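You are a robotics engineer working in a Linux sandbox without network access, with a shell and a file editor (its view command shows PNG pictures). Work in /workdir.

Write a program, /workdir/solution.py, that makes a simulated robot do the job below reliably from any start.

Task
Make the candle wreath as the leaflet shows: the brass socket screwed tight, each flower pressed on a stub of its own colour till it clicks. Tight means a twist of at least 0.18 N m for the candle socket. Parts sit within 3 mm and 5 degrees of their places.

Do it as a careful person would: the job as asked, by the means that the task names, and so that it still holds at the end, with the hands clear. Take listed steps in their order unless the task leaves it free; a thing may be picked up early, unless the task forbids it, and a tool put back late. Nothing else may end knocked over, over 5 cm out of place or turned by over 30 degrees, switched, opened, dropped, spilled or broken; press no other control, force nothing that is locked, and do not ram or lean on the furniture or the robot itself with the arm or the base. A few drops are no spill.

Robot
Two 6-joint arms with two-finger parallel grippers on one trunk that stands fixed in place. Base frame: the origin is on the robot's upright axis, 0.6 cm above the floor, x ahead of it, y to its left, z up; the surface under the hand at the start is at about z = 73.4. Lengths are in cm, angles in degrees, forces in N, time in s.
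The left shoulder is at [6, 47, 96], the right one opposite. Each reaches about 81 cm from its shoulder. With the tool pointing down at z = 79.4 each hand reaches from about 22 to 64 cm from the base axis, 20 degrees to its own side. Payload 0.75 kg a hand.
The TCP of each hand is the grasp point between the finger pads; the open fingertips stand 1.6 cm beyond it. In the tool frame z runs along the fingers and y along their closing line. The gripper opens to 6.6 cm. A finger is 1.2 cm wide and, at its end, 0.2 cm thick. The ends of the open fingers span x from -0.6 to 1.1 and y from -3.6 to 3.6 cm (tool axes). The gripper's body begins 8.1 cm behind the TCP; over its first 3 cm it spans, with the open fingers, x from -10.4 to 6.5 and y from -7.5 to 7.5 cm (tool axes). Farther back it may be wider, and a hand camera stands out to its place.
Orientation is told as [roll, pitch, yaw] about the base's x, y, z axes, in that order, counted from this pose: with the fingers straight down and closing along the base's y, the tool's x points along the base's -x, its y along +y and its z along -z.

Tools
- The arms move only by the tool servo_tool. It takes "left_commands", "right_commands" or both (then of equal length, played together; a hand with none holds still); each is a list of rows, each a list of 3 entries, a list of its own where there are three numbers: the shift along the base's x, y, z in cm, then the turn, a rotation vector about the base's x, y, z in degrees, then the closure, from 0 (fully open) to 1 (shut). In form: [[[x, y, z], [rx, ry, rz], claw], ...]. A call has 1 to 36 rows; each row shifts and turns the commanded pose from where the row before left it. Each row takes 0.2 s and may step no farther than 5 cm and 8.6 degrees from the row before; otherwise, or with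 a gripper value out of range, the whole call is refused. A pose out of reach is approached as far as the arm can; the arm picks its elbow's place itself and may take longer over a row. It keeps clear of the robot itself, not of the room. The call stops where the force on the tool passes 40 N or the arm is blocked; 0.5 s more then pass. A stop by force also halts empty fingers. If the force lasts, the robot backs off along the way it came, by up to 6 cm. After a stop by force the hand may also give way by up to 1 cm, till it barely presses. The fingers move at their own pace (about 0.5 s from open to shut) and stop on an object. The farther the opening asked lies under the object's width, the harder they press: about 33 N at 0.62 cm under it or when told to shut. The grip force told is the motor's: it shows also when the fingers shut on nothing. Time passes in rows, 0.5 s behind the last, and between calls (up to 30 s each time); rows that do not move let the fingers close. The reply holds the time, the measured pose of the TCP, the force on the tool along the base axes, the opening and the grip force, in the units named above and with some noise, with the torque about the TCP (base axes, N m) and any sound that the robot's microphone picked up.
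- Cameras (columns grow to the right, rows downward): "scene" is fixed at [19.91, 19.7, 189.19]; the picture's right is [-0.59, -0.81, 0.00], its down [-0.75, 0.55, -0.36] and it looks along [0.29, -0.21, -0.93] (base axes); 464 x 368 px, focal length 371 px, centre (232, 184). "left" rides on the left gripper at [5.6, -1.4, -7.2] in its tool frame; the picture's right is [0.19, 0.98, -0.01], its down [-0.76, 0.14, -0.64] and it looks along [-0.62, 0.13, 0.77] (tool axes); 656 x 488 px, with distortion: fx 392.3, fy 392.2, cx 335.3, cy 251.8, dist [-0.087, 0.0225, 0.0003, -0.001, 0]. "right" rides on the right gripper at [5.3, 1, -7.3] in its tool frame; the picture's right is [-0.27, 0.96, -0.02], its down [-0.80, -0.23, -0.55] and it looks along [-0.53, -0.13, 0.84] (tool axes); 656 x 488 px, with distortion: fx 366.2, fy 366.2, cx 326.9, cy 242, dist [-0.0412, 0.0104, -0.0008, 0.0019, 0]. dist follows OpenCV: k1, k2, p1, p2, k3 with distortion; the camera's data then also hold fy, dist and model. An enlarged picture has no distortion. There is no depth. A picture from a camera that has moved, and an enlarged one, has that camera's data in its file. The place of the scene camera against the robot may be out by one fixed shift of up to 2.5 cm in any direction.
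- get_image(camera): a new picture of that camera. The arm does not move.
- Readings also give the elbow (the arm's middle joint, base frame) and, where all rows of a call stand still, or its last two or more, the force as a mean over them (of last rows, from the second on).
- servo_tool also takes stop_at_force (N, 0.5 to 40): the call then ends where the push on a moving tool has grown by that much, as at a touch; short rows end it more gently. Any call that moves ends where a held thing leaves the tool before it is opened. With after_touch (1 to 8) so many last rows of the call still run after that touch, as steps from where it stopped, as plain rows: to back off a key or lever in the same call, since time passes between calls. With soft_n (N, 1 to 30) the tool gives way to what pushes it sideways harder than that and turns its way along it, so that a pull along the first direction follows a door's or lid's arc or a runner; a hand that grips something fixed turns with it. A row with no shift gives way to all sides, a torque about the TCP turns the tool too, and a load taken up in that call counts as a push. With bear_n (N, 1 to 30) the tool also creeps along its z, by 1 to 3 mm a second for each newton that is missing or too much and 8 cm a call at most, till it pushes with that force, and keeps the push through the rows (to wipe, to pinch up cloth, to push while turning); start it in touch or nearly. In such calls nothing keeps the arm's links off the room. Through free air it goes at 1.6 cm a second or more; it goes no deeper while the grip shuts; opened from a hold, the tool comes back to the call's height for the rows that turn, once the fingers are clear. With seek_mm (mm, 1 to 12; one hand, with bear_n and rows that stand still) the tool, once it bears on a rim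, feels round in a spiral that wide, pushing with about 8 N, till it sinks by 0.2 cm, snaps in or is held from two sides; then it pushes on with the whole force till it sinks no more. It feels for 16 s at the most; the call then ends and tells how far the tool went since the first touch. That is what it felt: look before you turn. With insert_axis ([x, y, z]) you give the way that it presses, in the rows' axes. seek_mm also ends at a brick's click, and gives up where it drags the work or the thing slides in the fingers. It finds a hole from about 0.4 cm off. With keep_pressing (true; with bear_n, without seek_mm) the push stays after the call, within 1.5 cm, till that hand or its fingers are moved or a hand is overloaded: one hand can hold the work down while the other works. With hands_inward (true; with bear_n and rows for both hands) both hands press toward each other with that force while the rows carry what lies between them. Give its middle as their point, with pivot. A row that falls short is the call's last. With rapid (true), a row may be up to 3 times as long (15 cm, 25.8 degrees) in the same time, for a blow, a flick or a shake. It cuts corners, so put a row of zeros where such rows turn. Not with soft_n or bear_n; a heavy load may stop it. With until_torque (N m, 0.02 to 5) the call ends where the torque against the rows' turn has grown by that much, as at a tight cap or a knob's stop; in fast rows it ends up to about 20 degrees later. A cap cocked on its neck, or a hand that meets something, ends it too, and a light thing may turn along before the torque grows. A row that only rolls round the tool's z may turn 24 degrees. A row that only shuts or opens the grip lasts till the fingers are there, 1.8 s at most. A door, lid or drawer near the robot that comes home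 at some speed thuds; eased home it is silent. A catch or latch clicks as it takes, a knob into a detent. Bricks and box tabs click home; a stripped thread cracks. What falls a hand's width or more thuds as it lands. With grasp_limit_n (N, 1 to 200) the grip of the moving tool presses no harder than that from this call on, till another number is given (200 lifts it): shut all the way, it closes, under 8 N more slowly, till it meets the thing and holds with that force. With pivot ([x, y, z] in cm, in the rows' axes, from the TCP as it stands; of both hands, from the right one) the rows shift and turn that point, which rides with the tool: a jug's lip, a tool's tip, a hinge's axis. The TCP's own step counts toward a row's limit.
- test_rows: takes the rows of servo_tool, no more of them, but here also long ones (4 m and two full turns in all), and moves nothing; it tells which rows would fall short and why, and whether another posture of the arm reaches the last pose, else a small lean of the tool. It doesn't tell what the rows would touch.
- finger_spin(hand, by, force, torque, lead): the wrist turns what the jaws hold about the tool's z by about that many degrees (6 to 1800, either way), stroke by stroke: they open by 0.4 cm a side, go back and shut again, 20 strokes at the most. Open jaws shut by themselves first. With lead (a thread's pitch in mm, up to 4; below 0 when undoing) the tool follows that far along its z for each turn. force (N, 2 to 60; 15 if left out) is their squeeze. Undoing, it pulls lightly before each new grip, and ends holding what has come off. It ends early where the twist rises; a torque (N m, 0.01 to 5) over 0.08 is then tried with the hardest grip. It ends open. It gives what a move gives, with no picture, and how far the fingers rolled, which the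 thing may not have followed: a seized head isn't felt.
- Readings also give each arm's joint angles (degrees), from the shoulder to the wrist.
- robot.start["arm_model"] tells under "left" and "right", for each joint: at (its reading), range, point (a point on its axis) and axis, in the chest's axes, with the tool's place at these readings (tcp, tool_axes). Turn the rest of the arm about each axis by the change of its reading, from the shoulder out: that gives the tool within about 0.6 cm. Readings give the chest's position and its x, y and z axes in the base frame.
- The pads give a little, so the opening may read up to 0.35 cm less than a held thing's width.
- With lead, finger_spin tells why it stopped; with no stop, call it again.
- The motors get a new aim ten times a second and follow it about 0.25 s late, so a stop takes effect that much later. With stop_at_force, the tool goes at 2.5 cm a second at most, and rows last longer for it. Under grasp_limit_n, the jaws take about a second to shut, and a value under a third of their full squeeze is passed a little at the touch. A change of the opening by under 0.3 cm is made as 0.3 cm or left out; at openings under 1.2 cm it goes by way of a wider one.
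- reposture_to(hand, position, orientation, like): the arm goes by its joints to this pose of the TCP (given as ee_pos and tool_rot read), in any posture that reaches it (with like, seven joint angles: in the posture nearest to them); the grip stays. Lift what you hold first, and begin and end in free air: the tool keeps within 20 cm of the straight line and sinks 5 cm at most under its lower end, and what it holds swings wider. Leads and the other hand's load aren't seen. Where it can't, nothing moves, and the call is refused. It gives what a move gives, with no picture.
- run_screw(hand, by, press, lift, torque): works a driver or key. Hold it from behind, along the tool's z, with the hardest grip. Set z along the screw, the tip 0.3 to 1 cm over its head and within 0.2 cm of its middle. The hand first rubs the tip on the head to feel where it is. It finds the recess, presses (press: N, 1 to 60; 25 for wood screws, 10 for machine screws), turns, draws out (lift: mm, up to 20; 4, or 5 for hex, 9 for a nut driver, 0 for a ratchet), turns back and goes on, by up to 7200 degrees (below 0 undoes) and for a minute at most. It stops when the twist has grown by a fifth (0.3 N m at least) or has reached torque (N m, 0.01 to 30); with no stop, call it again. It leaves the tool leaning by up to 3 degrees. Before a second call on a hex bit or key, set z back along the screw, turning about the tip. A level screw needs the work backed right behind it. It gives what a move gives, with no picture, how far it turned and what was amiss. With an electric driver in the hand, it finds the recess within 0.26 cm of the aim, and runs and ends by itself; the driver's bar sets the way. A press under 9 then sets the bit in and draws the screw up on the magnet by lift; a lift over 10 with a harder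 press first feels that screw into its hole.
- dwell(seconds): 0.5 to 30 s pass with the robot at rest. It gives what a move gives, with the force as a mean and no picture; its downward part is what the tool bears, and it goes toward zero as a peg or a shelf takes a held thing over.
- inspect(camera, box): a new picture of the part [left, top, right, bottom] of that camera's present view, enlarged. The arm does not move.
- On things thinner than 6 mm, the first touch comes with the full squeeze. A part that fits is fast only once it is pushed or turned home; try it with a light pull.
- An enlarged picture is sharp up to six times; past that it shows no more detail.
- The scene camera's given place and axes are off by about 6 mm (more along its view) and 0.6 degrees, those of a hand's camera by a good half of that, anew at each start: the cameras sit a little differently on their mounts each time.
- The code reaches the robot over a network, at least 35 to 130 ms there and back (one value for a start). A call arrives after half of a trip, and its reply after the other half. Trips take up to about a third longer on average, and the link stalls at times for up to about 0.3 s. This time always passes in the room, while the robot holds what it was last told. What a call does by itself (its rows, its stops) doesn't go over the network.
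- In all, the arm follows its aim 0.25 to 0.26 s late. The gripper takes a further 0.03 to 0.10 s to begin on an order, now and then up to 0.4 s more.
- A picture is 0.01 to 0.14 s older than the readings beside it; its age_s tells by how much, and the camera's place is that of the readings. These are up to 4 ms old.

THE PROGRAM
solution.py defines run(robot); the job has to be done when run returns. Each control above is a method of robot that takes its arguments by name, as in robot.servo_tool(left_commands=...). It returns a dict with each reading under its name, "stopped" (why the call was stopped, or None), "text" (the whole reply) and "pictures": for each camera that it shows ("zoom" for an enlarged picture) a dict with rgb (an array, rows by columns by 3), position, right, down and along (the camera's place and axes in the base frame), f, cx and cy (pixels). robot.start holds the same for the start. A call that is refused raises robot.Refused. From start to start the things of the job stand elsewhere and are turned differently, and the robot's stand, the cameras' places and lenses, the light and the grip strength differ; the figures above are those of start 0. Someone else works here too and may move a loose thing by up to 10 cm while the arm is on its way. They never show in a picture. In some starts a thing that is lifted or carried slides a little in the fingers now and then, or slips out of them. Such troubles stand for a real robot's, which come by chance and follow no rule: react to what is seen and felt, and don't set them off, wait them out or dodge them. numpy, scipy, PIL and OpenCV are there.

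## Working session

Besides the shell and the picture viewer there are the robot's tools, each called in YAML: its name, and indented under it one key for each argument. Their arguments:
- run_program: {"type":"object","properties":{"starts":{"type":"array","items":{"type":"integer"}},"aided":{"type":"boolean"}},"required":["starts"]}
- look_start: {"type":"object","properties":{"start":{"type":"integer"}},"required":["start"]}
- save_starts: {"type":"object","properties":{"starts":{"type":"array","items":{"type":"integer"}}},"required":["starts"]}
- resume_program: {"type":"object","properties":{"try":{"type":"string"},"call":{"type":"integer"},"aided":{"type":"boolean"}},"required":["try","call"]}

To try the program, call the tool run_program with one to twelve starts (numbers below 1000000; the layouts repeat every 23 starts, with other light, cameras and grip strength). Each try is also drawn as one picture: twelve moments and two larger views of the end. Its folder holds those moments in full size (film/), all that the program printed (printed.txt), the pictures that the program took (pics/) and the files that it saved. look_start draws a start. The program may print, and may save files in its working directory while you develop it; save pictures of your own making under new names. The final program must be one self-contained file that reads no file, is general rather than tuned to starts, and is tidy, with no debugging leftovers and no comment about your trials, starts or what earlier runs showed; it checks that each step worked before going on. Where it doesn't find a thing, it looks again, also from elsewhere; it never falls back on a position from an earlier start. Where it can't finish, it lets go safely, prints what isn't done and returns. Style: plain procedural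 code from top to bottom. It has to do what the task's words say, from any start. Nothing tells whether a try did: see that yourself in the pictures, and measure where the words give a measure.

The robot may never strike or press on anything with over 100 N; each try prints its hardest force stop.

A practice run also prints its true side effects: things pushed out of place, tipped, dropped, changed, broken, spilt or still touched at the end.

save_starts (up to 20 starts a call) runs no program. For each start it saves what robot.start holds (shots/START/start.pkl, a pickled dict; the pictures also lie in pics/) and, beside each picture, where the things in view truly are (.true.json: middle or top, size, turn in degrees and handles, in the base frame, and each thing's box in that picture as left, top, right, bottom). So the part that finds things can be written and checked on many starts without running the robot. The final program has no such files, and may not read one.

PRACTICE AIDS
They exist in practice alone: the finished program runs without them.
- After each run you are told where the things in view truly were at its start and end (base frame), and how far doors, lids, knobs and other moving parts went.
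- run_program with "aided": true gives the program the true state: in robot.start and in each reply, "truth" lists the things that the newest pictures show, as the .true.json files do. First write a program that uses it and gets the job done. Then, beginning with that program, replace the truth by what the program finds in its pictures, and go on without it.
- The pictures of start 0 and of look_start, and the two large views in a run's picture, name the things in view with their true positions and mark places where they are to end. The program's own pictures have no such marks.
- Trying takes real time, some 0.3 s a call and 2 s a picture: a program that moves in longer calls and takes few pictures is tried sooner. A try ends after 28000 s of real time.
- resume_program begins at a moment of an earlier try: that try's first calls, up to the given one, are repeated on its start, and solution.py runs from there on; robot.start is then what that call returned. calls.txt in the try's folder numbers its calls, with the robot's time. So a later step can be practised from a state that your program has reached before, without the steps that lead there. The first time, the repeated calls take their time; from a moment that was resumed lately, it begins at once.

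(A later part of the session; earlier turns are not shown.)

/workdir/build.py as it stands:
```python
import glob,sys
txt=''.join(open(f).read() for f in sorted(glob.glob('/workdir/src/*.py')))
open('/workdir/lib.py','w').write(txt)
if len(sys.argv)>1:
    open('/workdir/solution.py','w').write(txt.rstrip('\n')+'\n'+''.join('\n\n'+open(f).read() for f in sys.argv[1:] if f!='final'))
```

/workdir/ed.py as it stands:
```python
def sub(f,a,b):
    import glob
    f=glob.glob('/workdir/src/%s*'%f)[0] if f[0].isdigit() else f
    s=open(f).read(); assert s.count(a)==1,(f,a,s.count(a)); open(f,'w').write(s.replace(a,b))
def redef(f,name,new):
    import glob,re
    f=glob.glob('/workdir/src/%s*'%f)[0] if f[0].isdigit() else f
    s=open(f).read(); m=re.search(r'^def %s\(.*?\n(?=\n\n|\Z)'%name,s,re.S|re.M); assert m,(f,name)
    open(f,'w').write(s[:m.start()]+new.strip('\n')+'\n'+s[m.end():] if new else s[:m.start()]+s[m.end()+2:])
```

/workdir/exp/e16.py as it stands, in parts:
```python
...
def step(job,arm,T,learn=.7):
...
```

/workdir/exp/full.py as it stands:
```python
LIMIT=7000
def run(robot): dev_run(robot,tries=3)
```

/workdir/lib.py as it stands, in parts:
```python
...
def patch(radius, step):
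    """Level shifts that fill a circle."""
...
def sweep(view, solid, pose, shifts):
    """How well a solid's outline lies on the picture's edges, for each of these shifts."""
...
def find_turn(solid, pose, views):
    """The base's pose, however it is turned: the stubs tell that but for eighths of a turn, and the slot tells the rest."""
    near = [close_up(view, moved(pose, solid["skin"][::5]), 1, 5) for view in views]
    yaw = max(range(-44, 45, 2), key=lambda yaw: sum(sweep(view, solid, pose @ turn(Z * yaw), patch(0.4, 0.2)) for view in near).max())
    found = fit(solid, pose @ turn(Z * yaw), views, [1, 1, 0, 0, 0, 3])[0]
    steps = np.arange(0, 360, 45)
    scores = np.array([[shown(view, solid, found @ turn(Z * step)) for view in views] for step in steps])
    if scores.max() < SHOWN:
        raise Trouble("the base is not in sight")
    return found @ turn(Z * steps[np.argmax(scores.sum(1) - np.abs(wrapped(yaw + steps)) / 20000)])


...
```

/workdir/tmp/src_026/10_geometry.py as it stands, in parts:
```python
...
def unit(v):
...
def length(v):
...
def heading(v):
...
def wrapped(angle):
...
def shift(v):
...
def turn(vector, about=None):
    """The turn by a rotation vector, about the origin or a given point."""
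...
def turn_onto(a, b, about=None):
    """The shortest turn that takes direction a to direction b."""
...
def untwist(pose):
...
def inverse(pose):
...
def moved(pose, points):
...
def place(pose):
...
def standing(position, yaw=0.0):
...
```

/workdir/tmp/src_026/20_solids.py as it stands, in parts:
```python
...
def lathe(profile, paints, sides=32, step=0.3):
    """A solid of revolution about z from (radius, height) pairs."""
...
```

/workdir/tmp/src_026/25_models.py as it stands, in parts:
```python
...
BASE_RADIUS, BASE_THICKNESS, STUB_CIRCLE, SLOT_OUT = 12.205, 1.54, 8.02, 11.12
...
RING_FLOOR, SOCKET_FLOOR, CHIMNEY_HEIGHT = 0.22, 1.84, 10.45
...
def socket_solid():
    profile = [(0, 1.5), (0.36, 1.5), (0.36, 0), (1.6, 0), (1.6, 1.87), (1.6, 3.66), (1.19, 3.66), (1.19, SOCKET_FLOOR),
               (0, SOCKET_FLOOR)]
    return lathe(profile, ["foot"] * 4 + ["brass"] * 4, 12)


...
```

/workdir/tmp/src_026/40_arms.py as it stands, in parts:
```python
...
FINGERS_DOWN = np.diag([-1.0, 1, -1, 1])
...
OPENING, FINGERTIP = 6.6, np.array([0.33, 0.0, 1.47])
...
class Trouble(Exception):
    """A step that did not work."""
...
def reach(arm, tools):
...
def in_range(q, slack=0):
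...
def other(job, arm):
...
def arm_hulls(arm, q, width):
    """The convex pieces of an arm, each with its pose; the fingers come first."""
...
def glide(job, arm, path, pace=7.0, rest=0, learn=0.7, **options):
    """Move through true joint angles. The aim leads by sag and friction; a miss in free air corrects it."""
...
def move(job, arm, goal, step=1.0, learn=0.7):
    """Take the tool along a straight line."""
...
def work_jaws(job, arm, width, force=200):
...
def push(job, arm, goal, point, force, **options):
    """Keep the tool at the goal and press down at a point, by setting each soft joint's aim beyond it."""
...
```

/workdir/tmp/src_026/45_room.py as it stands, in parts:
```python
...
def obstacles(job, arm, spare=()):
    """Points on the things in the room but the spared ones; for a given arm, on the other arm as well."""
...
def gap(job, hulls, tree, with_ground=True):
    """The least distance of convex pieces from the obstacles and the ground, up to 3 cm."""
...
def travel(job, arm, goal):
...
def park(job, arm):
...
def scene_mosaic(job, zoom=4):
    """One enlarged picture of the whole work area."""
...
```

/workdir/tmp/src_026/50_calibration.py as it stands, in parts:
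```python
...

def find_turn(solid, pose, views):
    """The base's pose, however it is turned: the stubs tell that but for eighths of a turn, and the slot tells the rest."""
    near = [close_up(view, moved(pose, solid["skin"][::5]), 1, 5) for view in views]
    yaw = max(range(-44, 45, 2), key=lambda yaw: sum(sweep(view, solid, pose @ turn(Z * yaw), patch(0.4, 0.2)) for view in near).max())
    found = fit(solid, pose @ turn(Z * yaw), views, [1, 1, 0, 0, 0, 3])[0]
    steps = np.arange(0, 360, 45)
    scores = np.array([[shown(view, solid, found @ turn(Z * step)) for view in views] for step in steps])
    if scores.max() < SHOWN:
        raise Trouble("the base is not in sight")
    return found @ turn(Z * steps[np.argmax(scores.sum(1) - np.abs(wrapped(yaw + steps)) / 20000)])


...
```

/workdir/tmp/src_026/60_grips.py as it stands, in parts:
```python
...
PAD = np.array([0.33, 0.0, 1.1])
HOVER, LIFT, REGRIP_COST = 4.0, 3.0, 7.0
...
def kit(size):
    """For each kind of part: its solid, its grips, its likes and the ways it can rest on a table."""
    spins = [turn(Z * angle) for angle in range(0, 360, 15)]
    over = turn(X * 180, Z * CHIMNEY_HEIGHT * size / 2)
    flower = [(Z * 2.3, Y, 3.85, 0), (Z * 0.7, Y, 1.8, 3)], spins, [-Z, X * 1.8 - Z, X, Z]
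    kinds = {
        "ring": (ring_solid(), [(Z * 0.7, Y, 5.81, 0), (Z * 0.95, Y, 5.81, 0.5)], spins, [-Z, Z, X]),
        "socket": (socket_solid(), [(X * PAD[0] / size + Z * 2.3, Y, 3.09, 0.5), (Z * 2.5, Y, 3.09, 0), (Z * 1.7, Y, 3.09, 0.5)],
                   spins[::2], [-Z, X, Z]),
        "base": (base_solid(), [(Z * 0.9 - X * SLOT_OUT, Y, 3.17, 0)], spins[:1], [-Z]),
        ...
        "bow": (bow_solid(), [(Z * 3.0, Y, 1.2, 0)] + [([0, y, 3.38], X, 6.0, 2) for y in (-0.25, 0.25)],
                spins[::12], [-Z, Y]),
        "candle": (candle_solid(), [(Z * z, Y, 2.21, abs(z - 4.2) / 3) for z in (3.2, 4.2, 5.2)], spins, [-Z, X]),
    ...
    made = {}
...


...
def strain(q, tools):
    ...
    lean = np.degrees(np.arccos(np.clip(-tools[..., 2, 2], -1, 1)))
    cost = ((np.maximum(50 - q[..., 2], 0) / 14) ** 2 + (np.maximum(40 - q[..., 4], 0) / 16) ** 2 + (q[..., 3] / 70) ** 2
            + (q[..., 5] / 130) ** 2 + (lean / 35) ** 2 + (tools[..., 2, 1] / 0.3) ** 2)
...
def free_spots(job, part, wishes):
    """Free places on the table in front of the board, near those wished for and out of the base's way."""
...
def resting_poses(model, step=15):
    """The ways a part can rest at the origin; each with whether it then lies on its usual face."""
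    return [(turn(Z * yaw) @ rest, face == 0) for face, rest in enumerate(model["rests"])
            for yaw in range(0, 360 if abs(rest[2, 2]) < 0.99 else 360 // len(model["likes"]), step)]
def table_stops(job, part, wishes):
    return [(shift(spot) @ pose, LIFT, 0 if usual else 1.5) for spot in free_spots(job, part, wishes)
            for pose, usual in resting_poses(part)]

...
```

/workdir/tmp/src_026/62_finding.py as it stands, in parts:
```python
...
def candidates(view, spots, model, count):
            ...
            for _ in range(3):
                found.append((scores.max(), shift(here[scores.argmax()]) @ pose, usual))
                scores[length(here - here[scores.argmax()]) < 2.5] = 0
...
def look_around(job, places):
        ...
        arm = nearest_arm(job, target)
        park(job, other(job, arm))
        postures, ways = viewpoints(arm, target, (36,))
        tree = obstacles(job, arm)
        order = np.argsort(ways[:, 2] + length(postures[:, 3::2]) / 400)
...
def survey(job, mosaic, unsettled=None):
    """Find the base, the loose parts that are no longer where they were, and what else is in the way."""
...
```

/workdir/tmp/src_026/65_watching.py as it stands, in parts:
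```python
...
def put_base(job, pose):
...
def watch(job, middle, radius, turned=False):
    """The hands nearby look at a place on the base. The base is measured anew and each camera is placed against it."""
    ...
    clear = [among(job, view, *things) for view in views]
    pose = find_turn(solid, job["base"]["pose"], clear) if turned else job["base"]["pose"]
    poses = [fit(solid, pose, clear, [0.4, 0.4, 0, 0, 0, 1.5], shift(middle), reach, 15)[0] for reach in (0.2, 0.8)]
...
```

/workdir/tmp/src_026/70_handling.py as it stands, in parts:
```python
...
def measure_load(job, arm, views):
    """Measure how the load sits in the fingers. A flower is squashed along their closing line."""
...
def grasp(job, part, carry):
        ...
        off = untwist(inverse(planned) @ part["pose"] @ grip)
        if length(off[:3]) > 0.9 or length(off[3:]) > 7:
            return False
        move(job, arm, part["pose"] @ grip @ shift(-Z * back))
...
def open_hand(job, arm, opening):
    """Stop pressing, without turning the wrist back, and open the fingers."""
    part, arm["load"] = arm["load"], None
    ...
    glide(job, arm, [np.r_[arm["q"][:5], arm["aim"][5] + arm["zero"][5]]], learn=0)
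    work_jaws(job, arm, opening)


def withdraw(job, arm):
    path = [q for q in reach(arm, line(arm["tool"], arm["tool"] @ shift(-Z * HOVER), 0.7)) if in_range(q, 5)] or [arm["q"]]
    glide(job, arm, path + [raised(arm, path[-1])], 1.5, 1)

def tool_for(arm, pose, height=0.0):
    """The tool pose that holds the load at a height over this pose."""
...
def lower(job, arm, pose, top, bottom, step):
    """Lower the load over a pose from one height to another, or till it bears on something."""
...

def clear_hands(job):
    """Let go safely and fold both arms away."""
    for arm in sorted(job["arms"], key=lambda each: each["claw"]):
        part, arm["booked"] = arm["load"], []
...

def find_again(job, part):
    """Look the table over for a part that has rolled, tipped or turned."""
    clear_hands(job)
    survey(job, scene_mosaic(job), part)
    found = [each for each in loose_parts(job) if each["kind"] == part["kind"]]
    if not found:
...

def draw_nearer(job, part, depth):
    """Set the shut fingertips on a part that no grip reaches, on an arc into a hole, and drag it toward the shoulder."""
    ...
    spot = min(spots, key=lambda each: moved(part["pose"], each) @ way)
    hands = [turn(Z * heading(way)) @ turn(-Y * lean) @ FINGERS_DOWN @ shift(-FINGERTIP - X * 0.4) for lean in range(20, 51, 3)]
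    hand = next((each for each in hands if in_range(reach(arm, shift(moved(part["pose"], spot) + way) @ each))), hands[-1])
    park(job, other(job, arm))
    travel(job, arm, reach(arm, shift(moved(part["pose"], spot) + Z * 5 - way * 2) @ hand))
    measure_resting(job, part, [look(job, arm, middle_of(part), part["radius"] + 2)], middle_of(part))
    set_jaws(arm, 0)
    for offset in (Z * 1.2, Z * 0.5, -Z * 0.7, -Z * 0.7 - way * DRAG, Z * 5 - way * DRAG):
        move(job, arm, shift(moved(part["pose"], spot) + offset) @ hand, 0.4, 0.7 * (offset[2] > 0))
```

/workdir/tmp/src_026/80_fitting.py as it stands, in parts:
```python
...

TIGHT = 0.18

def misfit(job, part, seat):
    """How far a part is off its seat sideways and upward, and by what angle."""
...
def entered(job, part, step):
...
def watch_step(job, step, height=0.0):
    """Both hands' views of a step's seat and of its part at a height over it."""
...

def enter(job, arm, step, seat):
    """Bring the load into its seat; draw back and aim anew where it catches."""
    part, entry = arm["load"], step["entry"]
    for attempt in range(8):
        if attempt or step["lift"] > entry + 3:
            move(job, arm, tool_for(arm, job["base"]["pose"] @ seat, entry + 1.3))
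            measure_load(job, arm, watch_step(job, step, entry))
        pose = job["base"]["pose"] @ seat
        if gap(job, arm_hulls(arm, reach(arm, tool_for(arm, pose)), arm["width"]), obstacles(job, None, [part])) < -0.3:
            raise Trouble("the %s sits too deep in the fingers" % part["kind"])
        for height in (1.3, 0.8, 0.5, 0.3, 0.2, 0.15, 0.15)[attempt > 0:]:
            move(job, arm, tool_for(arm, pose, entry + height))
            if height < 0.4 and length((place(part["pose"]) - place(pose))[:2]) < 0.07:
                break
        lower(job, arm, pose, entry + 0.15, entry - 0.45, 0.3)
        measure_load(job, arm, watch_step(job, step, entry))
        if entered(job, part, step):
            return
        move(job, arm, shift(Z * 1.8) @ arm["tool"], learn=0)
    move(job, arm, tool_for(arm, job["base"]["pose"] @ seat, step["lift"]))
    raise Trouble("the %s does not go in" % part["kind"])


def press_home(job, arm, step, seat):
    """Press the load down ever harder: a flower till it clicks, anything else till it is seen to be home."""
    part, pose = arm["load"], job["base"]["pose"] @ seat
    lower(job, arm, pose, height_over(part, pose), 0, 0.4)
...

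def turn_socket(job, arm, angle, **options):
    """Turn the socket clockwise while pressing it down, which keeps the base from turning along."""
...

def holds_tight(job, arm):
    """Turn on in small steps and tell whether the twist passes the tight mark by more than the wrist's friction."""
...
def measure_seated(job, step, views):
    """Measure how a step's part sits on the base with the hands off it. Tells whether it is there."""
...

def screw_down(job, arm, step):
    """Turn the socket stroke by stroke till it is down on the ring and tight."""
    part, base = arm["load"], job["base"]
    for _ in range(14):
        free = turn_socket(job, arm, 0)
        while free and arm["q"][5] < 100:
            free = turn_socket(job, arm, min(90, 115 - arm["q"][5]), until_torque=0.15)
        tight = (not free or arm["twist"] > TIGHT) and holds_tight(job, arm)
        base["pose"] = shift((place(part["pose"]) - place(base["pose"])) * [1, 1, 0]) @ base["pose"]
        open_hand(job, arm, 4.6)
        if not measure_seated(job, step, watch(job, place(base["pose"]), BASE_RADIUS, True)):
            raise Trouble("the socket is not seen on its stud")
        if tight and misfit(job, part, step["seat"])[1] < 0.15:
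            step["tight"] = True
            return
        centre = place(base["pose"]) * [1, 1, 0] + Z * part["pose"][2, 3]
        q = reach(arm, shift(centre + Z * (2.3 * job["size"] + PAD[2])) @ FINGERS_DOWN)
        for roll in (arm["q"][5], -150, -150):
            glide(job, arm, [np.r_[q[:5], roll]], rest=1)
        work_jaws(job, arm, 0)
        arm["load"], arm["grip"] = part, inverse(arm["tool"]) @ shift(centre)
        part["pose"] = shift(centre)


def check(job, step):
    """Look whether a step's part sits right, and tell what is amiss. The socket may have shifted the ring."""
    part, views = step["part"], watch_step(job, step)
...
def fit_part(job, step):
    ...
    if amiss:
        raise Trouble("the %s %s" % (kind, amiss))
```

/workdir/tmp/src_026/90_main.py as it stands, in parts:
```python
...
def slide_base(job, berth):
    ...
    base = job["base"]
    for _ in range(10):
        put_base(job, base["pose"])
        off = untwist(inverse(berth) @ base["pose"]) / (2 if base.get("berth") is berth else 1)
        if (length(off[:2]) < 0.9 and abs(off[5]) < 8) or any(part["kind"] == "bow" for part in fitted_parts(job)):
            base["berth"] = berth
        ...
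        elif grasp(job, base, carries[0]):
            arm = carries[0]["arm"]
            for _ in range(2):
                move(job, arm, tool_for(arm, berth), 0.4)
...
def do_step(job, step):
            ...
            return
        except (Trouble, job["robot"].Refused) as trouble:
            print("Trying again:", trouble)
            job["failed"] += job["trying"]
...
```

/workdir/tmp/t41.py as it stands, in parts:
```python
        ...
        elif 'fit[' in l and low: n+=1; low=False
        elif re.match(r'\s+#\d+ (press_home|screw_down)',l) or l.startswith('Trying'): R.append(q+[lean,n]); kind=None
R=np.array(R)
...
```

```bash
cd /workdir && cat > tmp/e1.py <<'E'
import sys; sys.path.insert(0,'/workdir')
from ed import *
# socket
sub('25','''    profile = [(0, 1.5), (0.36, 1.5), (0.36, 0), (1.6, 0), (1.6, 1.87), (1.6, 3.66), (1.19, 3.66), (1.19, SOCKET_FLOOR),
               (0, SOCKET_FLOOR)]
    return lathe(profile, ["foot"] * 4 + ["brass"] * 4, 12)''','''    foot = [(0, 1.5), (0.36, 1.5), (0.36, 0), (1.575, 0), (1.575, 1.87)]
    return lathe(foot + [(1.575, 3.66), (1.19, 3.66), (1.19, SOCKET_FLOOR), (0, SOCKET_FLOOR)], ["foot"] * 4 + ["brass"] * 4, 24)''')
sub('60','''[(X * PAD[0] / size + Z * 2.3, Y, 3.09, 0.5), (Z * 2.5, Y, 3.09, 0), (Z * 1.7, Y, 3.09, 0.5)],
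                   spins[::2], [-Z, X, Z]),''','''[(X * PAD[0] / size + Z * 2.4, Y, 3.15, 0.5), (Z * 2.5, Y, 3.15, 0), (Z * 1.7, Y, 3.15, 0.5)],
                   spins, [-Z, X, Z]),''')
redef('80','turn_socket','''
def turn_socket(job, arm, angle, force, **options):
    """Turn the socket clockwise while pressing it down, which keeps the base from turning along."""
    pose = arm["load"]["pose"]
    goal = turn(-Z * angle, place(pose)) @ turn_onto(pose[:3, 2], Z, place(pose)) @ arm["tool"]
    return push(job, arm, goal, place(pose), force, **options)
''')
redef('80','holds_tight','''
def tighten(job, arm):
    """Turn on in small steps till the twist is high, stays low or the fingers slide down. Returns the twists read."""
    twists, roll, top = np.zeros(1), arm["q"][5], arm["tool"][2, 3]
    while len(twists) < (18 if twists.max() > TIGHT else 9) and np.sum(twists > 2 * TIGHT) < 2 and arm["tool"][2, 3] > top - 0.5:
        roll += 2 * (twists[-1] < 2 * TIGHT)
        turn_socket(job, arm, roll - arm["q"][5], 8 - 6 * (top - arm["tool"][2, 3]))
        twists = np.append(twists, arm["twist"])
    return list(twists)
''')
redef('80','screw_down','''
def screw_down(job, arm, step):
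    """Turn the socket stroke by stroke till it is down on the ring and the twist passes the mark and the wrist's friction."""
    part, base, twists = arm["load"], job["base"], []
    for _ in range(14):
        free = not twists and turn_socket(job, arm, 0, 11)
        while free and arm["q"][5] < 105:
            free = turn_socket(job, arm, min(91, 122 - arm["q"][5]), 11, until_torque=0.15)
        if not free or arm["twist"] > TIGHT:
            felt = tighten(job, arm)
            twists = sorted(twists + felt) if max(felt) > TIGHT else []
        base["pose"] = shift((place(part["pose"]) - place(base["pose"])) * [1, 1, 0]) @ base["pose"]
        open_hand(job, arm, 3.2 * job["size"] + 0.9)
        over_socket(job, arm, place(base["pose"]) + Z * part["seat"][2, 3], arm["q"][5])
        if not measure_seated(job, step, watch(job, place(base["pose"]), BASE_RADIUS, True)):
            raise Trouble("the socket is not seen on its stud")
        if twists and np.mean(twists[-3:]) > TIGHT + WRIST_FRICTION and misfit(job, part, step["seat"])[1] < 0.15:
            step["tight"] = True
            return
        centre = place(base["pose"]) + Z * part["seat"][2, 3]
        for roll in (arm["q"][5], *[arm["q"][5] % 30 - 150] * 2):
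            over_socket(job, arm, centre, roll)
        work_jaws(job, arm, 0)
        arm["load"], arm["grip"] = part, inverse(arm["tool"]) @ shift(centre)
        part["pose"] = shift(centre)
''')
sub('80','''def screw_down(''','''def over_socket(job, arm, foot, roll):
    """Set the open fingers round the socket, with the wrist on its axis and at this roll."""
    q = reach(arm, shift(foot + Z * (2.4 * job["size"] + PAD[2])) @ FINGERS_DOWN)
    glide(job, arm, [np.r_[q[:5], roll]], rest=1)


def screw_down(''')
sub('80','TIGHT = 0.18','TIGHT, WRIST_FRICTION = 0.18, 0.1')
sub('80','''        raise Trouble("the %s %s" % (kind, amiss))
''','''        raise Trouble("the %s %s" % (kind, amiss))
    if kind == "socket":
        look_over(job)
''')
# find_turn
sub('50','''    return found @ turn(Z * steps[np.argmax(scores.sum(1) - np.abs(wrapped(yaw + steps)) / 20000)])''',
'''    return found @ turn(Z * steps[np.argmax(scores.sum(1) + trust * (np.abs(wrapped(yaw + steps)) < 22.5))])''')
sub('50','''def find_turn(solid, pose, views):
    """The base's pose, however it is turned: the stubs tell that but for eighths of a turn, and the slot tells the rest."""''',
'''def find_turn(solid, pose, views, trust=0.003):
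    """The base's pose, however it is turned: the stubs tell that but for eighths of a turn, and the slot tells the rest.

    The eighth nearest to the given pose wins unless another is shown better by more than trust.
    """''')
sub('65','find_turn(solid, job["base"]["pose"], clear)','find_turn(solid, job["base"]["pose"], clear, 0.04)')
# open_hand
sub('70','''    work_jaws(job, arm, opening)


def withdraw''','''    work_jaws(job, arm, opening)
    if arm["width"] < opening - 0.35:
        work_jaws(job, arm, arm["width"])


def withdraw''')
sub('70','"""Stop pressing, without turning the wrist back, and open the fingers."""','"""Stop pressing, without turning the wrist back, and open the fingers as far as they have room."""')
# grasp
sub('70','''        if length(off[:3]) > 0.9 or length(off[3:]) > 7:
            return False''','''        reached = in_range(reach(arm, part["pose"] @ grip @ np.array([shift(-Z * back), np.eye(4)])), 3).all()
        if length(off[:3]) > 0.9 or length(off[3:]) > 7 or not reached:
            return False''')
# look_over
sub('70','''def find_again(job, part):
    """Look the table over for a part that has rolled, tipped or turned."""
    clear_hands(job)
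    survey(job, scene_mosaic(job), part)
''','''def look_over(job, unsettled=None):
    clear_hands(job)
    survey(job, scene_mosaic(job), unsettled)


def find_again(job, part):
    """Look the table over for a part that has rolled, tipped or turned."""
    look_over(job, part)
''')
sub('90','''                clear_hands(job)
                survey(job, scene_mosaic(job))
''','''                look_over(job)
''')
sub('90','''            return
        except (Trouble, job["robot"].Refused) as trouble:''','''            return
        except (Trouble, ValueError, job["robot"].Refused) as trouble:''')
# draw_nearer
sub('70','''    hands = [turn(Z * heading(way)) @ turn(-Y * lean) @ FINGERS_DOWN @ shift(-FINGERTIP - X * 0.4) for lean in range(20, 51, 3)]
    hand = next((each for each in hands if in_range(reach(arm, shift(moved(part["pose"], spot) + way) @ each))), hands[-1])
    park(job, other(job, arm))
    travel(job, arm, reach(arm, shift(moved(part["pose"], spot) + Z * 5 - way * 2) @ hand))
''','''    park(job, other(job, arm))
    travel(job, arm, reach(arm, poking(arm, moved(part["pose"], spot) + Z * 5 - way * 2, way)))
''')
sub('70','''        move(job, arm, shift(moved(part["pose"], spot) + offset) @ hand, 0.4, 0.7 * (offset[2] > 0))''',
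'''        move(job, arm, poking(arm, moved(part["pose"], spot) + offset, way), 0.4, 0.7 * (offset[2] > 0))''')
sub('70','''def draw_nearer(''','''def poking(arm, point, way):
    """The most upright tool pose, leaning along a way, that sets the fingertips on a point with reach to spare."""
    tools = [standing(point, heading(way)) @ turn(-Y * lean) @ FINGERS_DOWN @ shift(-FINGERTIP - X * 0.4) for lean in range(20, 57)]
    return next((tool for tool in tools if in_range(reach(arm, shift(way) @ tool))), tools[-1])


def draw_nearer(''')
# slide_base
sub('90','''    for _ in range(10):
        put_base(job, base["pose"])
        off = untwist(inverse(berth) @ base["pose"]) / (2 if base.get("berth") is berth else 1)
''','''    slack = 2.0 if base.get("berth") is berth else 1.0
    for _ in range(12):
        put_base(job, base["pose"])
        off = untwist(inverse(berth) @ base["pose"]) / slack
''')
sub('90','''            arm = carries[0]["arm"]
            for _ in range(2):''','''            arm, slack = carries[0]["arm"], min(slack + 0.4, 2.0)
            for _ in range(3):''')
# enter
redef('80','enter','''
def enter(job, arm, step, seat):
    """Bring the load into its seat. Where it catches, draw back and aim a little away from that place."""
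    part, entry, caught = arm["load"], step["entry"], np.zeros(3)
    for attempt in range(8):
        if attempt or step["lift"] > entry + 3:
            move(job, arm, tool_for(arm, job["base"]["pose"] @ seat, entry + 1.3))
            measure_load(job, arm, watch_step(job, step, entry))
        pose = shift(-0.04 * unit(caught)) @ job["base"]["pose"] @ seat
        if gap(job, arm_hulls(arm, reach(arm, tool_for(arm, pose)), arm["width"]), obstacles(job, None, [part])) < -0.3:
            raise Trouble("the %s sits too deep in the fingers" % part["kind"])
        pushes = []
        for height in (1.3, 0.8, 0.5, 0.3, 0.2, 0.15, 0.15)[attempt > 0:]:
            move(job, arm, tool_for(arm, pose, entry + height))
            pushes.append(arm["force"][2])
            if height < 0.4 and (length((place(part["pose"]) - place(pose))[:2]) < 0.07 or pushes[-1] > pushes[1] + 2.5):
                break
        lower(job, arm, pose, entry + 0.15, entry - 0.45, 0.3)
        measure_load(job, arm, watch_step(job, step, entry))
        if entered(job, part, step):
            return
        caught += unit((place(part["pose"]) - place(job["base"]["pose"] @ seat)) * [1, 1, 0])
        move(job, arm, shift(Z * 1.8) @ arm["tool"], learn=0)
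    move(job, arm, tool_for(arm, job["base"]["pose"] @ seat, step["lift"]))
    raise Trouble("the %s does not go in" % part["kind"])
''')
sub('60','(np.maximum(50 - q[..., 2], 0) / 14) ** 2','(np.maximum(50 - q[..., 2], 0) / 13) ** 3')
# rests
sub('60','spins[::12], [-Z, Y]),','spins[::12], [-Z, Y, X - Z, X * 2.4 - Z]),')
sub('60','''    """The ways a part can rest at the origin; each with whether it then lies on its usual face."""
    return [(turn(Z * yaw) @ rest, face == 0) for''','''    """The ways a part can rest at the origin; each with the number of its face, 0 for the usual one."""
    return [(turn(Z * yaw) @ rest, face) for''')
sub('60','''    return [(shift(spot) @ pose, LIFT, 0 if usual else 1.5) for spot in free_spots(job, part, wishes)
            for pose, usual in resting_poses(part)]''','''    return [(shift(spot) @ pose, LIFT, 1.5 * face) for spot in free_spots(job, part, wishes) for pose, face in resting_poses(part)]''')
sub('62','''        for pose, usual in resting_poses(''','''        for pose, face in resting_poses(''')
sub('62','shift(here[scores.argmax()]) @ pose, usual))','shift(here[scores.argmax()]) @ pose, face == 0))')
E
python3 tmp/e1.py && python3 build.py && python3 lint.py; cat tmp/t25.py; cat tmp/t29.py; cat tmp/off.py; nproc
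```

```text
unused ['run']
long [842] lines 1984
from off import *
exec(open('exp/aid.py').read())
for s in map(int,sys.argv[1:]):
    job,m=offline(s); t0=time.time()
    find_parts(job,m); parts=loose_parts(job); T=[t for t in truth(s)['things'] if t['name'] in NAMES]
    o=[]
    for p in sorted(parts,key=lambda p:p['kind']):
        kd=p['kind']
        d=[(length(project(m,middle_of(p))-project(m,np.array(t['centre'])))/13,t['tilt'],moved(p['pose'],p['solid']['edge'])[:,2].min()-ground(job,np.zeros(3))-t['foot_top_z'][0]+min(x['foot_top_z'][0] for x in T if x['tilt']<1)) for t in T if NAMES[t['name']]==kd]; d,tl,dz=min(d) if d else (0,0,0); tilt=angle_between(p['pose'][:3,2],Z)
        o.append(kd[:2]+'%.2f'%p['score']+(' BAD%s'%middle_of(p).round(0) if d>3 else '')+(' TILT%d/%d'%(tilt,tl) if abs(tilt-tl)>3 else '')+' Z%.1f'%dz*int(abs(dz)>.35))
    print(s,len(parts),'%.0fs'%(time.time()-t0),' '.join(o))
    pickle.dump([(p['kind'],p['pose']) for p in parts],open(f'tmp/parts{s}.pkl','wb'))
# dry run of the planner
from off import *
def fake(job):
    def pick(job,part,carry):
        a=carry['arm']; T=part['pose']@carry['grip']; q=reach(a,T)
        t0=time.time()
        try: L.route(job,a,raised(a,reach(a,T@shift(-Z*HOVER))))
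        except Trouble as e: print('ROUTE',e,end=' ')
        print('%s%s[e%.0f l%.0f o%.1f]'%(a['hand'][0].upper(),middle_of(part)[:2].round(0).astype(int),q[2],angle_between(T[:3,2],-Z),carry['wide']-carry['width']),end='>'); a['load']=part; a['grip']=inverse(carry['grip']); return True
    def put(job,a,pose,o):
        T=tool_for(a,pose); q=reach(a,T); print('%s[e%.0f l%.0f o%.1f]'%(a['load']['kind'][:2],q[2],angle_between(T[:3,2],-Z),o),end='  '); a['load']['pose']=pose; a['load']=None
    def mv(job,a,T,step=1,learn=.7):
        st.append(moved(T,FINGERTIP+X*.4)); a['T']=T
    def again(job,p):
        if st:
            h=st[2]; d=(st[3]-st[2])/10; print('DRAG[l%.0f]'%angle_between(nearest_arm(job,h)['T'][:3,2],-Z),end=' '); st.clear()
            for i in range(7):
                r=(h-middle_of(p))*[1,1,0]; p['pose']=shift(d)@turn(np.degrees(np.cross(r,d))/(r@r+16),h)@p['pose']; h=h+d
        elif 'flower' in p['kind'] and abs(p['pose'][2,2])<.1: p['pose']=grounded(job,p['solid'],turn(unit(np.cross(p['pose'][:3,2],Z))*29,middle_of(p))@p['pose'],job['mosaic'])
        return p
    st=[]; L.move=mv; L.find_again=again; L.travel=lambda job,a,q:L.route(job,a,q); L.measure_resting=L.look=lambda *a:0
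    L.pick_up=pick; L.put_down=put; return pick,put
for s in map(int,sys.argv[1:]):
    job,m=with_parts(s); pick,put=fake(job); T0=time.time()
    steps=leaflet_steps(job); base=job['base']; home=base['pose']
    print('== layout',s,'size %.2f'%job['size'],place(home),[ (place(b)-place(home))[:2].round(1) for b in (steps[0]['berth'],steps[2]['berth'])],'far %.1f'%min(length((place(steps[0]['berth'])-place(a['mount']))[:2]) for a in job['arms']))
    for st in steps:
        t0=time.time()
        try:
            if length(place(st['berth'])-place(base['pose']))>.9:
                print('  slide',end=' ')
                for p in loose_parts(job):
                    if swept_by_base(job,p,place(base['pose']),place(st['berth']))<.8: set_aside(job,p)
                for k in range(3):
                    c=cheapest_chain(job, base, [], [(st['berth'], 0, 0)], 0.0, fitted_parts(job))[1]
                    if c: break
                    make_room(job, base, [(st['berth'], 0, 0)], 0.0, 0)
                pick(job,base,c[0]); put(job,c[0]['arm'],st['berth'],c[0]['loose']); put_base(job,st['berth']); print()
            print('  ',st['kind'][:6].ljust(6),end=' ')
            parts=[e for e in loose_parts(job) if e['kind']==st['kind']]
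            if not parts: raise Trouble('none')
            c=fetch(job,parts,[(base['pose']@st['seat'],st['lift'],0)],seat_costs(job,st['kind'])); p=c['arm']['load']
            put(job,c['arm'],c['goal'],c['loose']-c['width']); p['seat']=inverse(base['pose'])@p['pose']
        except Trouble as e: print('TROUBLE',e,end=' ')
        print('%.0fs'%(time.time()-t0),flush=True)
    print('total %.0f'%(time.time()-T0))
import sys,os; sys.path[:0]=['.','tmp']
from t13 import *
def offline(s):
    f=f'tmp/off{s}.pkl'
    m=as_view(pickle.load(open(f'runs/009_start{s}/mosaic.pkl','rb')))
    pose,k=pickle.load(open(f,'rb'))
    rb=Rb(); rb.start=pickle.load(open(f'shots/{s}/start.pkl','rb'))
    job={'robot':rb,'arms':[new_arm(rb,h) for h in SIDES],'board':{},'leaflet':{},'scene':m,'base':{},'clutter':np.zeros((0,3)),'heard':'','failed':[],'trying':[],'size':k}
    job['things']=[job['base'],job['board'],job['leaflet']]
    for a in job['arms']: a.update(q=parked(a),width=6.6,tool=tool_at(a,parked(a)))
    m['screens']=np.concatenate([moved(P,p['faces']) for a in job['arms'] for p,P in arm_hulls(a,a['q'],6.6)])
    job['kit']=kit(k); job['base'].update(job['kit']['base'],pose=pose,lift=0); lay_out_board(job,pose@shift(-Z*BASE_THICKNESS*k))
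    job['mosaic']=m=balanced(job,m)
    return job,m
def truth(s):
    return json.load(open(glob.glob(f'shots/{s}/pics/*scene.true.json')[0]))
def with_parts(s):
    job,m=offline(s)
    job['things']+=[dict(job['kit'][k],pose=P) for k,P in pickle.load(open(f'tmp/parts{s}.pkl','rb'))]; job['clutter']=find_clutter(job,m); return job,m
2
```

```bash
cd /workdir && sed -n 842p lib.py; cat > tmp/e2.py <<'E'
import sys; sys.path.insert(0,'/workdir')
from ed import *
sub('50','''    yaw = max(range(-44, 45, 2), key=lambda yaw: sum(sweep(view, solid, pose @ turn(Z * yaw), patch(0.4, 0.2)) for view in near).max())
''','''    yaws, shifts = np.arange(-44, 45, 2), patch(0.4, 0.2)
    yaw = max(yaws, key=lambda yaw: sum(sweep(view, solid, pose @ turn(Z * yaw), shifts) for view in near).max())
''')
E
python3 tmp/e2.py; python3 build.py; python3 lint.py; export OMP_NUM_THREADS=1 OPENBLAS_NUM_THREADS=1; (cd /workdir; timeout 560 python3 tmp/t25.py 0 1 2 3 4 5 > tmp/o1.txt 2>&1 &  timeout 560 python3 tmp/t25.py 6 7 8 9 10 11 > tmp/o2.txt 2>&1; wait); cat tmp/o1.txt tmp/o2.txt
```

```text
    yaw = max(range(-44, 45, 2), key=lambda yaw: sum(sweep(view, solid, pose @ turn(Z * yaw), patch(0.4, 0.2)) for view in near).max())
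unused ['run']
long [] lines 1985
0 17 66s ar0.98 ar0.97 ar0.95 ar0.92 TILT14/10 bo0.86 ca0.94 ch0.87 pi0.80 pi0.78 pi0.76 pi0.74 ri1.02 so0.94 ye0.82 ye0.78 ye0.74 ye0.74
1 17 51s ar0.99 ar0.97 ar0.96 ar0.89 bo0.57 ca0.74 ch0.84 pi0.80 pi0.78 pi0.78 Z-0.4 pi0.77 ri0.97 so0.90 ye0.80 ye0.77 ye0.72 Z-0.4 ye0.68
2 17 49s ar0.98 ar0.94 TILT0/10 ar0.93 ar0.92 TILT11/8 bo0.65 ca0.95 ch0.87 pi0.78 pi0.76 pi0.74 pi0.72 ri1.00 so0.89 ye0.77 ye0.73 ye0.72 ye0.70
3 17 72s ar1.01 ar0.99 ar0.96 ar0.94 bo0.67 ca0.94 ch0.96 pi0.82 pi0.77 pi0.76 pi0.75 ri1.02 so0.81 ye0.77 ye0.71 ye0.71 ye0.70
4 17 49s ar1.00 ar0.95 ar0.95 ar0.94 bo0.71 ca0.98 ch0.85 pi0.77 pi0.72 pi0.70 pi0.68 ri0.99 so0.93 ye0.80 ye0.76 ye0.76 ye0.70
5 17 76s ar0.98 ar0.97 ar0.92 ar0.88 bo0.81 ca0.94 ch0.78 pi0.83 Z-0.6 pi0.76 pi0.73 pi0.73 ri1.00 so0.95 ye0.76 ye0.75 ye0.73 ye0.42 TILT60/0
6 17 56s ar0.95 ar0.95 ar0.94 ar0.94 TILT22/18 bo0.65 ca0.90 ch0.89 pi0.82 pi0.82 pi0.80 pi0.79 ri0.98 so0.93 ye0.77 ye0.76 ye0.70 ye0.69
7 17 53s ar0.99 ar0.98 ar0.98 ar0.96 bo0.78 ca0.71 ch0.88 pi0.76 pi0.76 Z1.0 pi0.75 pi0.75 ri1.02 so0.97 ye0.78 ye0.76 ye0.75 ye0.75
8 17 56s ar1.00 ar0.99 Z-0.8 ar0.95 ar0.94 bo0.73 ca0.96 ch0.85 pi0.77 pi0.71 pi0.69 pi0.49 ri1.00 so0.96 ye0.72 ye0.69 ye0.67 ye0.64
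9 17 61s ar0.96 ar0.96 ar0.96 ar0.95 bo0.84 ca0.91 ch0.89 pi0.83 pi0.78 pi0.78 pi0.76 ri1.01 so0.90 ye0.72 ye0.69 ye0.57 ye0.55
10 17 60s ar0.93 TILT17/14 ar0.89 TILT4/0 ar0.88 ar0.83 bo0.92 ca0.98 ch0.86 Z0.7 pi0.83 pi0.78 pi0.77 BAD[37. 47. 76.] pi0.77 ri0.90 so0.90 ye0.72 ye0.70 ye0.68 ye0.59
11 17 58s ar1.01 ar1.00 ar0.95 ar0.94 bo0.69 ca0.90 ch0.83 pi0.77 pi0.76 pi0.73 pi0.71 ri0.99 so0.82 ye0.79 ye0.77 ye0.75 ye0.73
```

```bash
cd /workdir && cp -r src tmp/src_027 && python3 build.py exp/dev.py exp/trace.py exp/full.py
```

```text
(no output)
```

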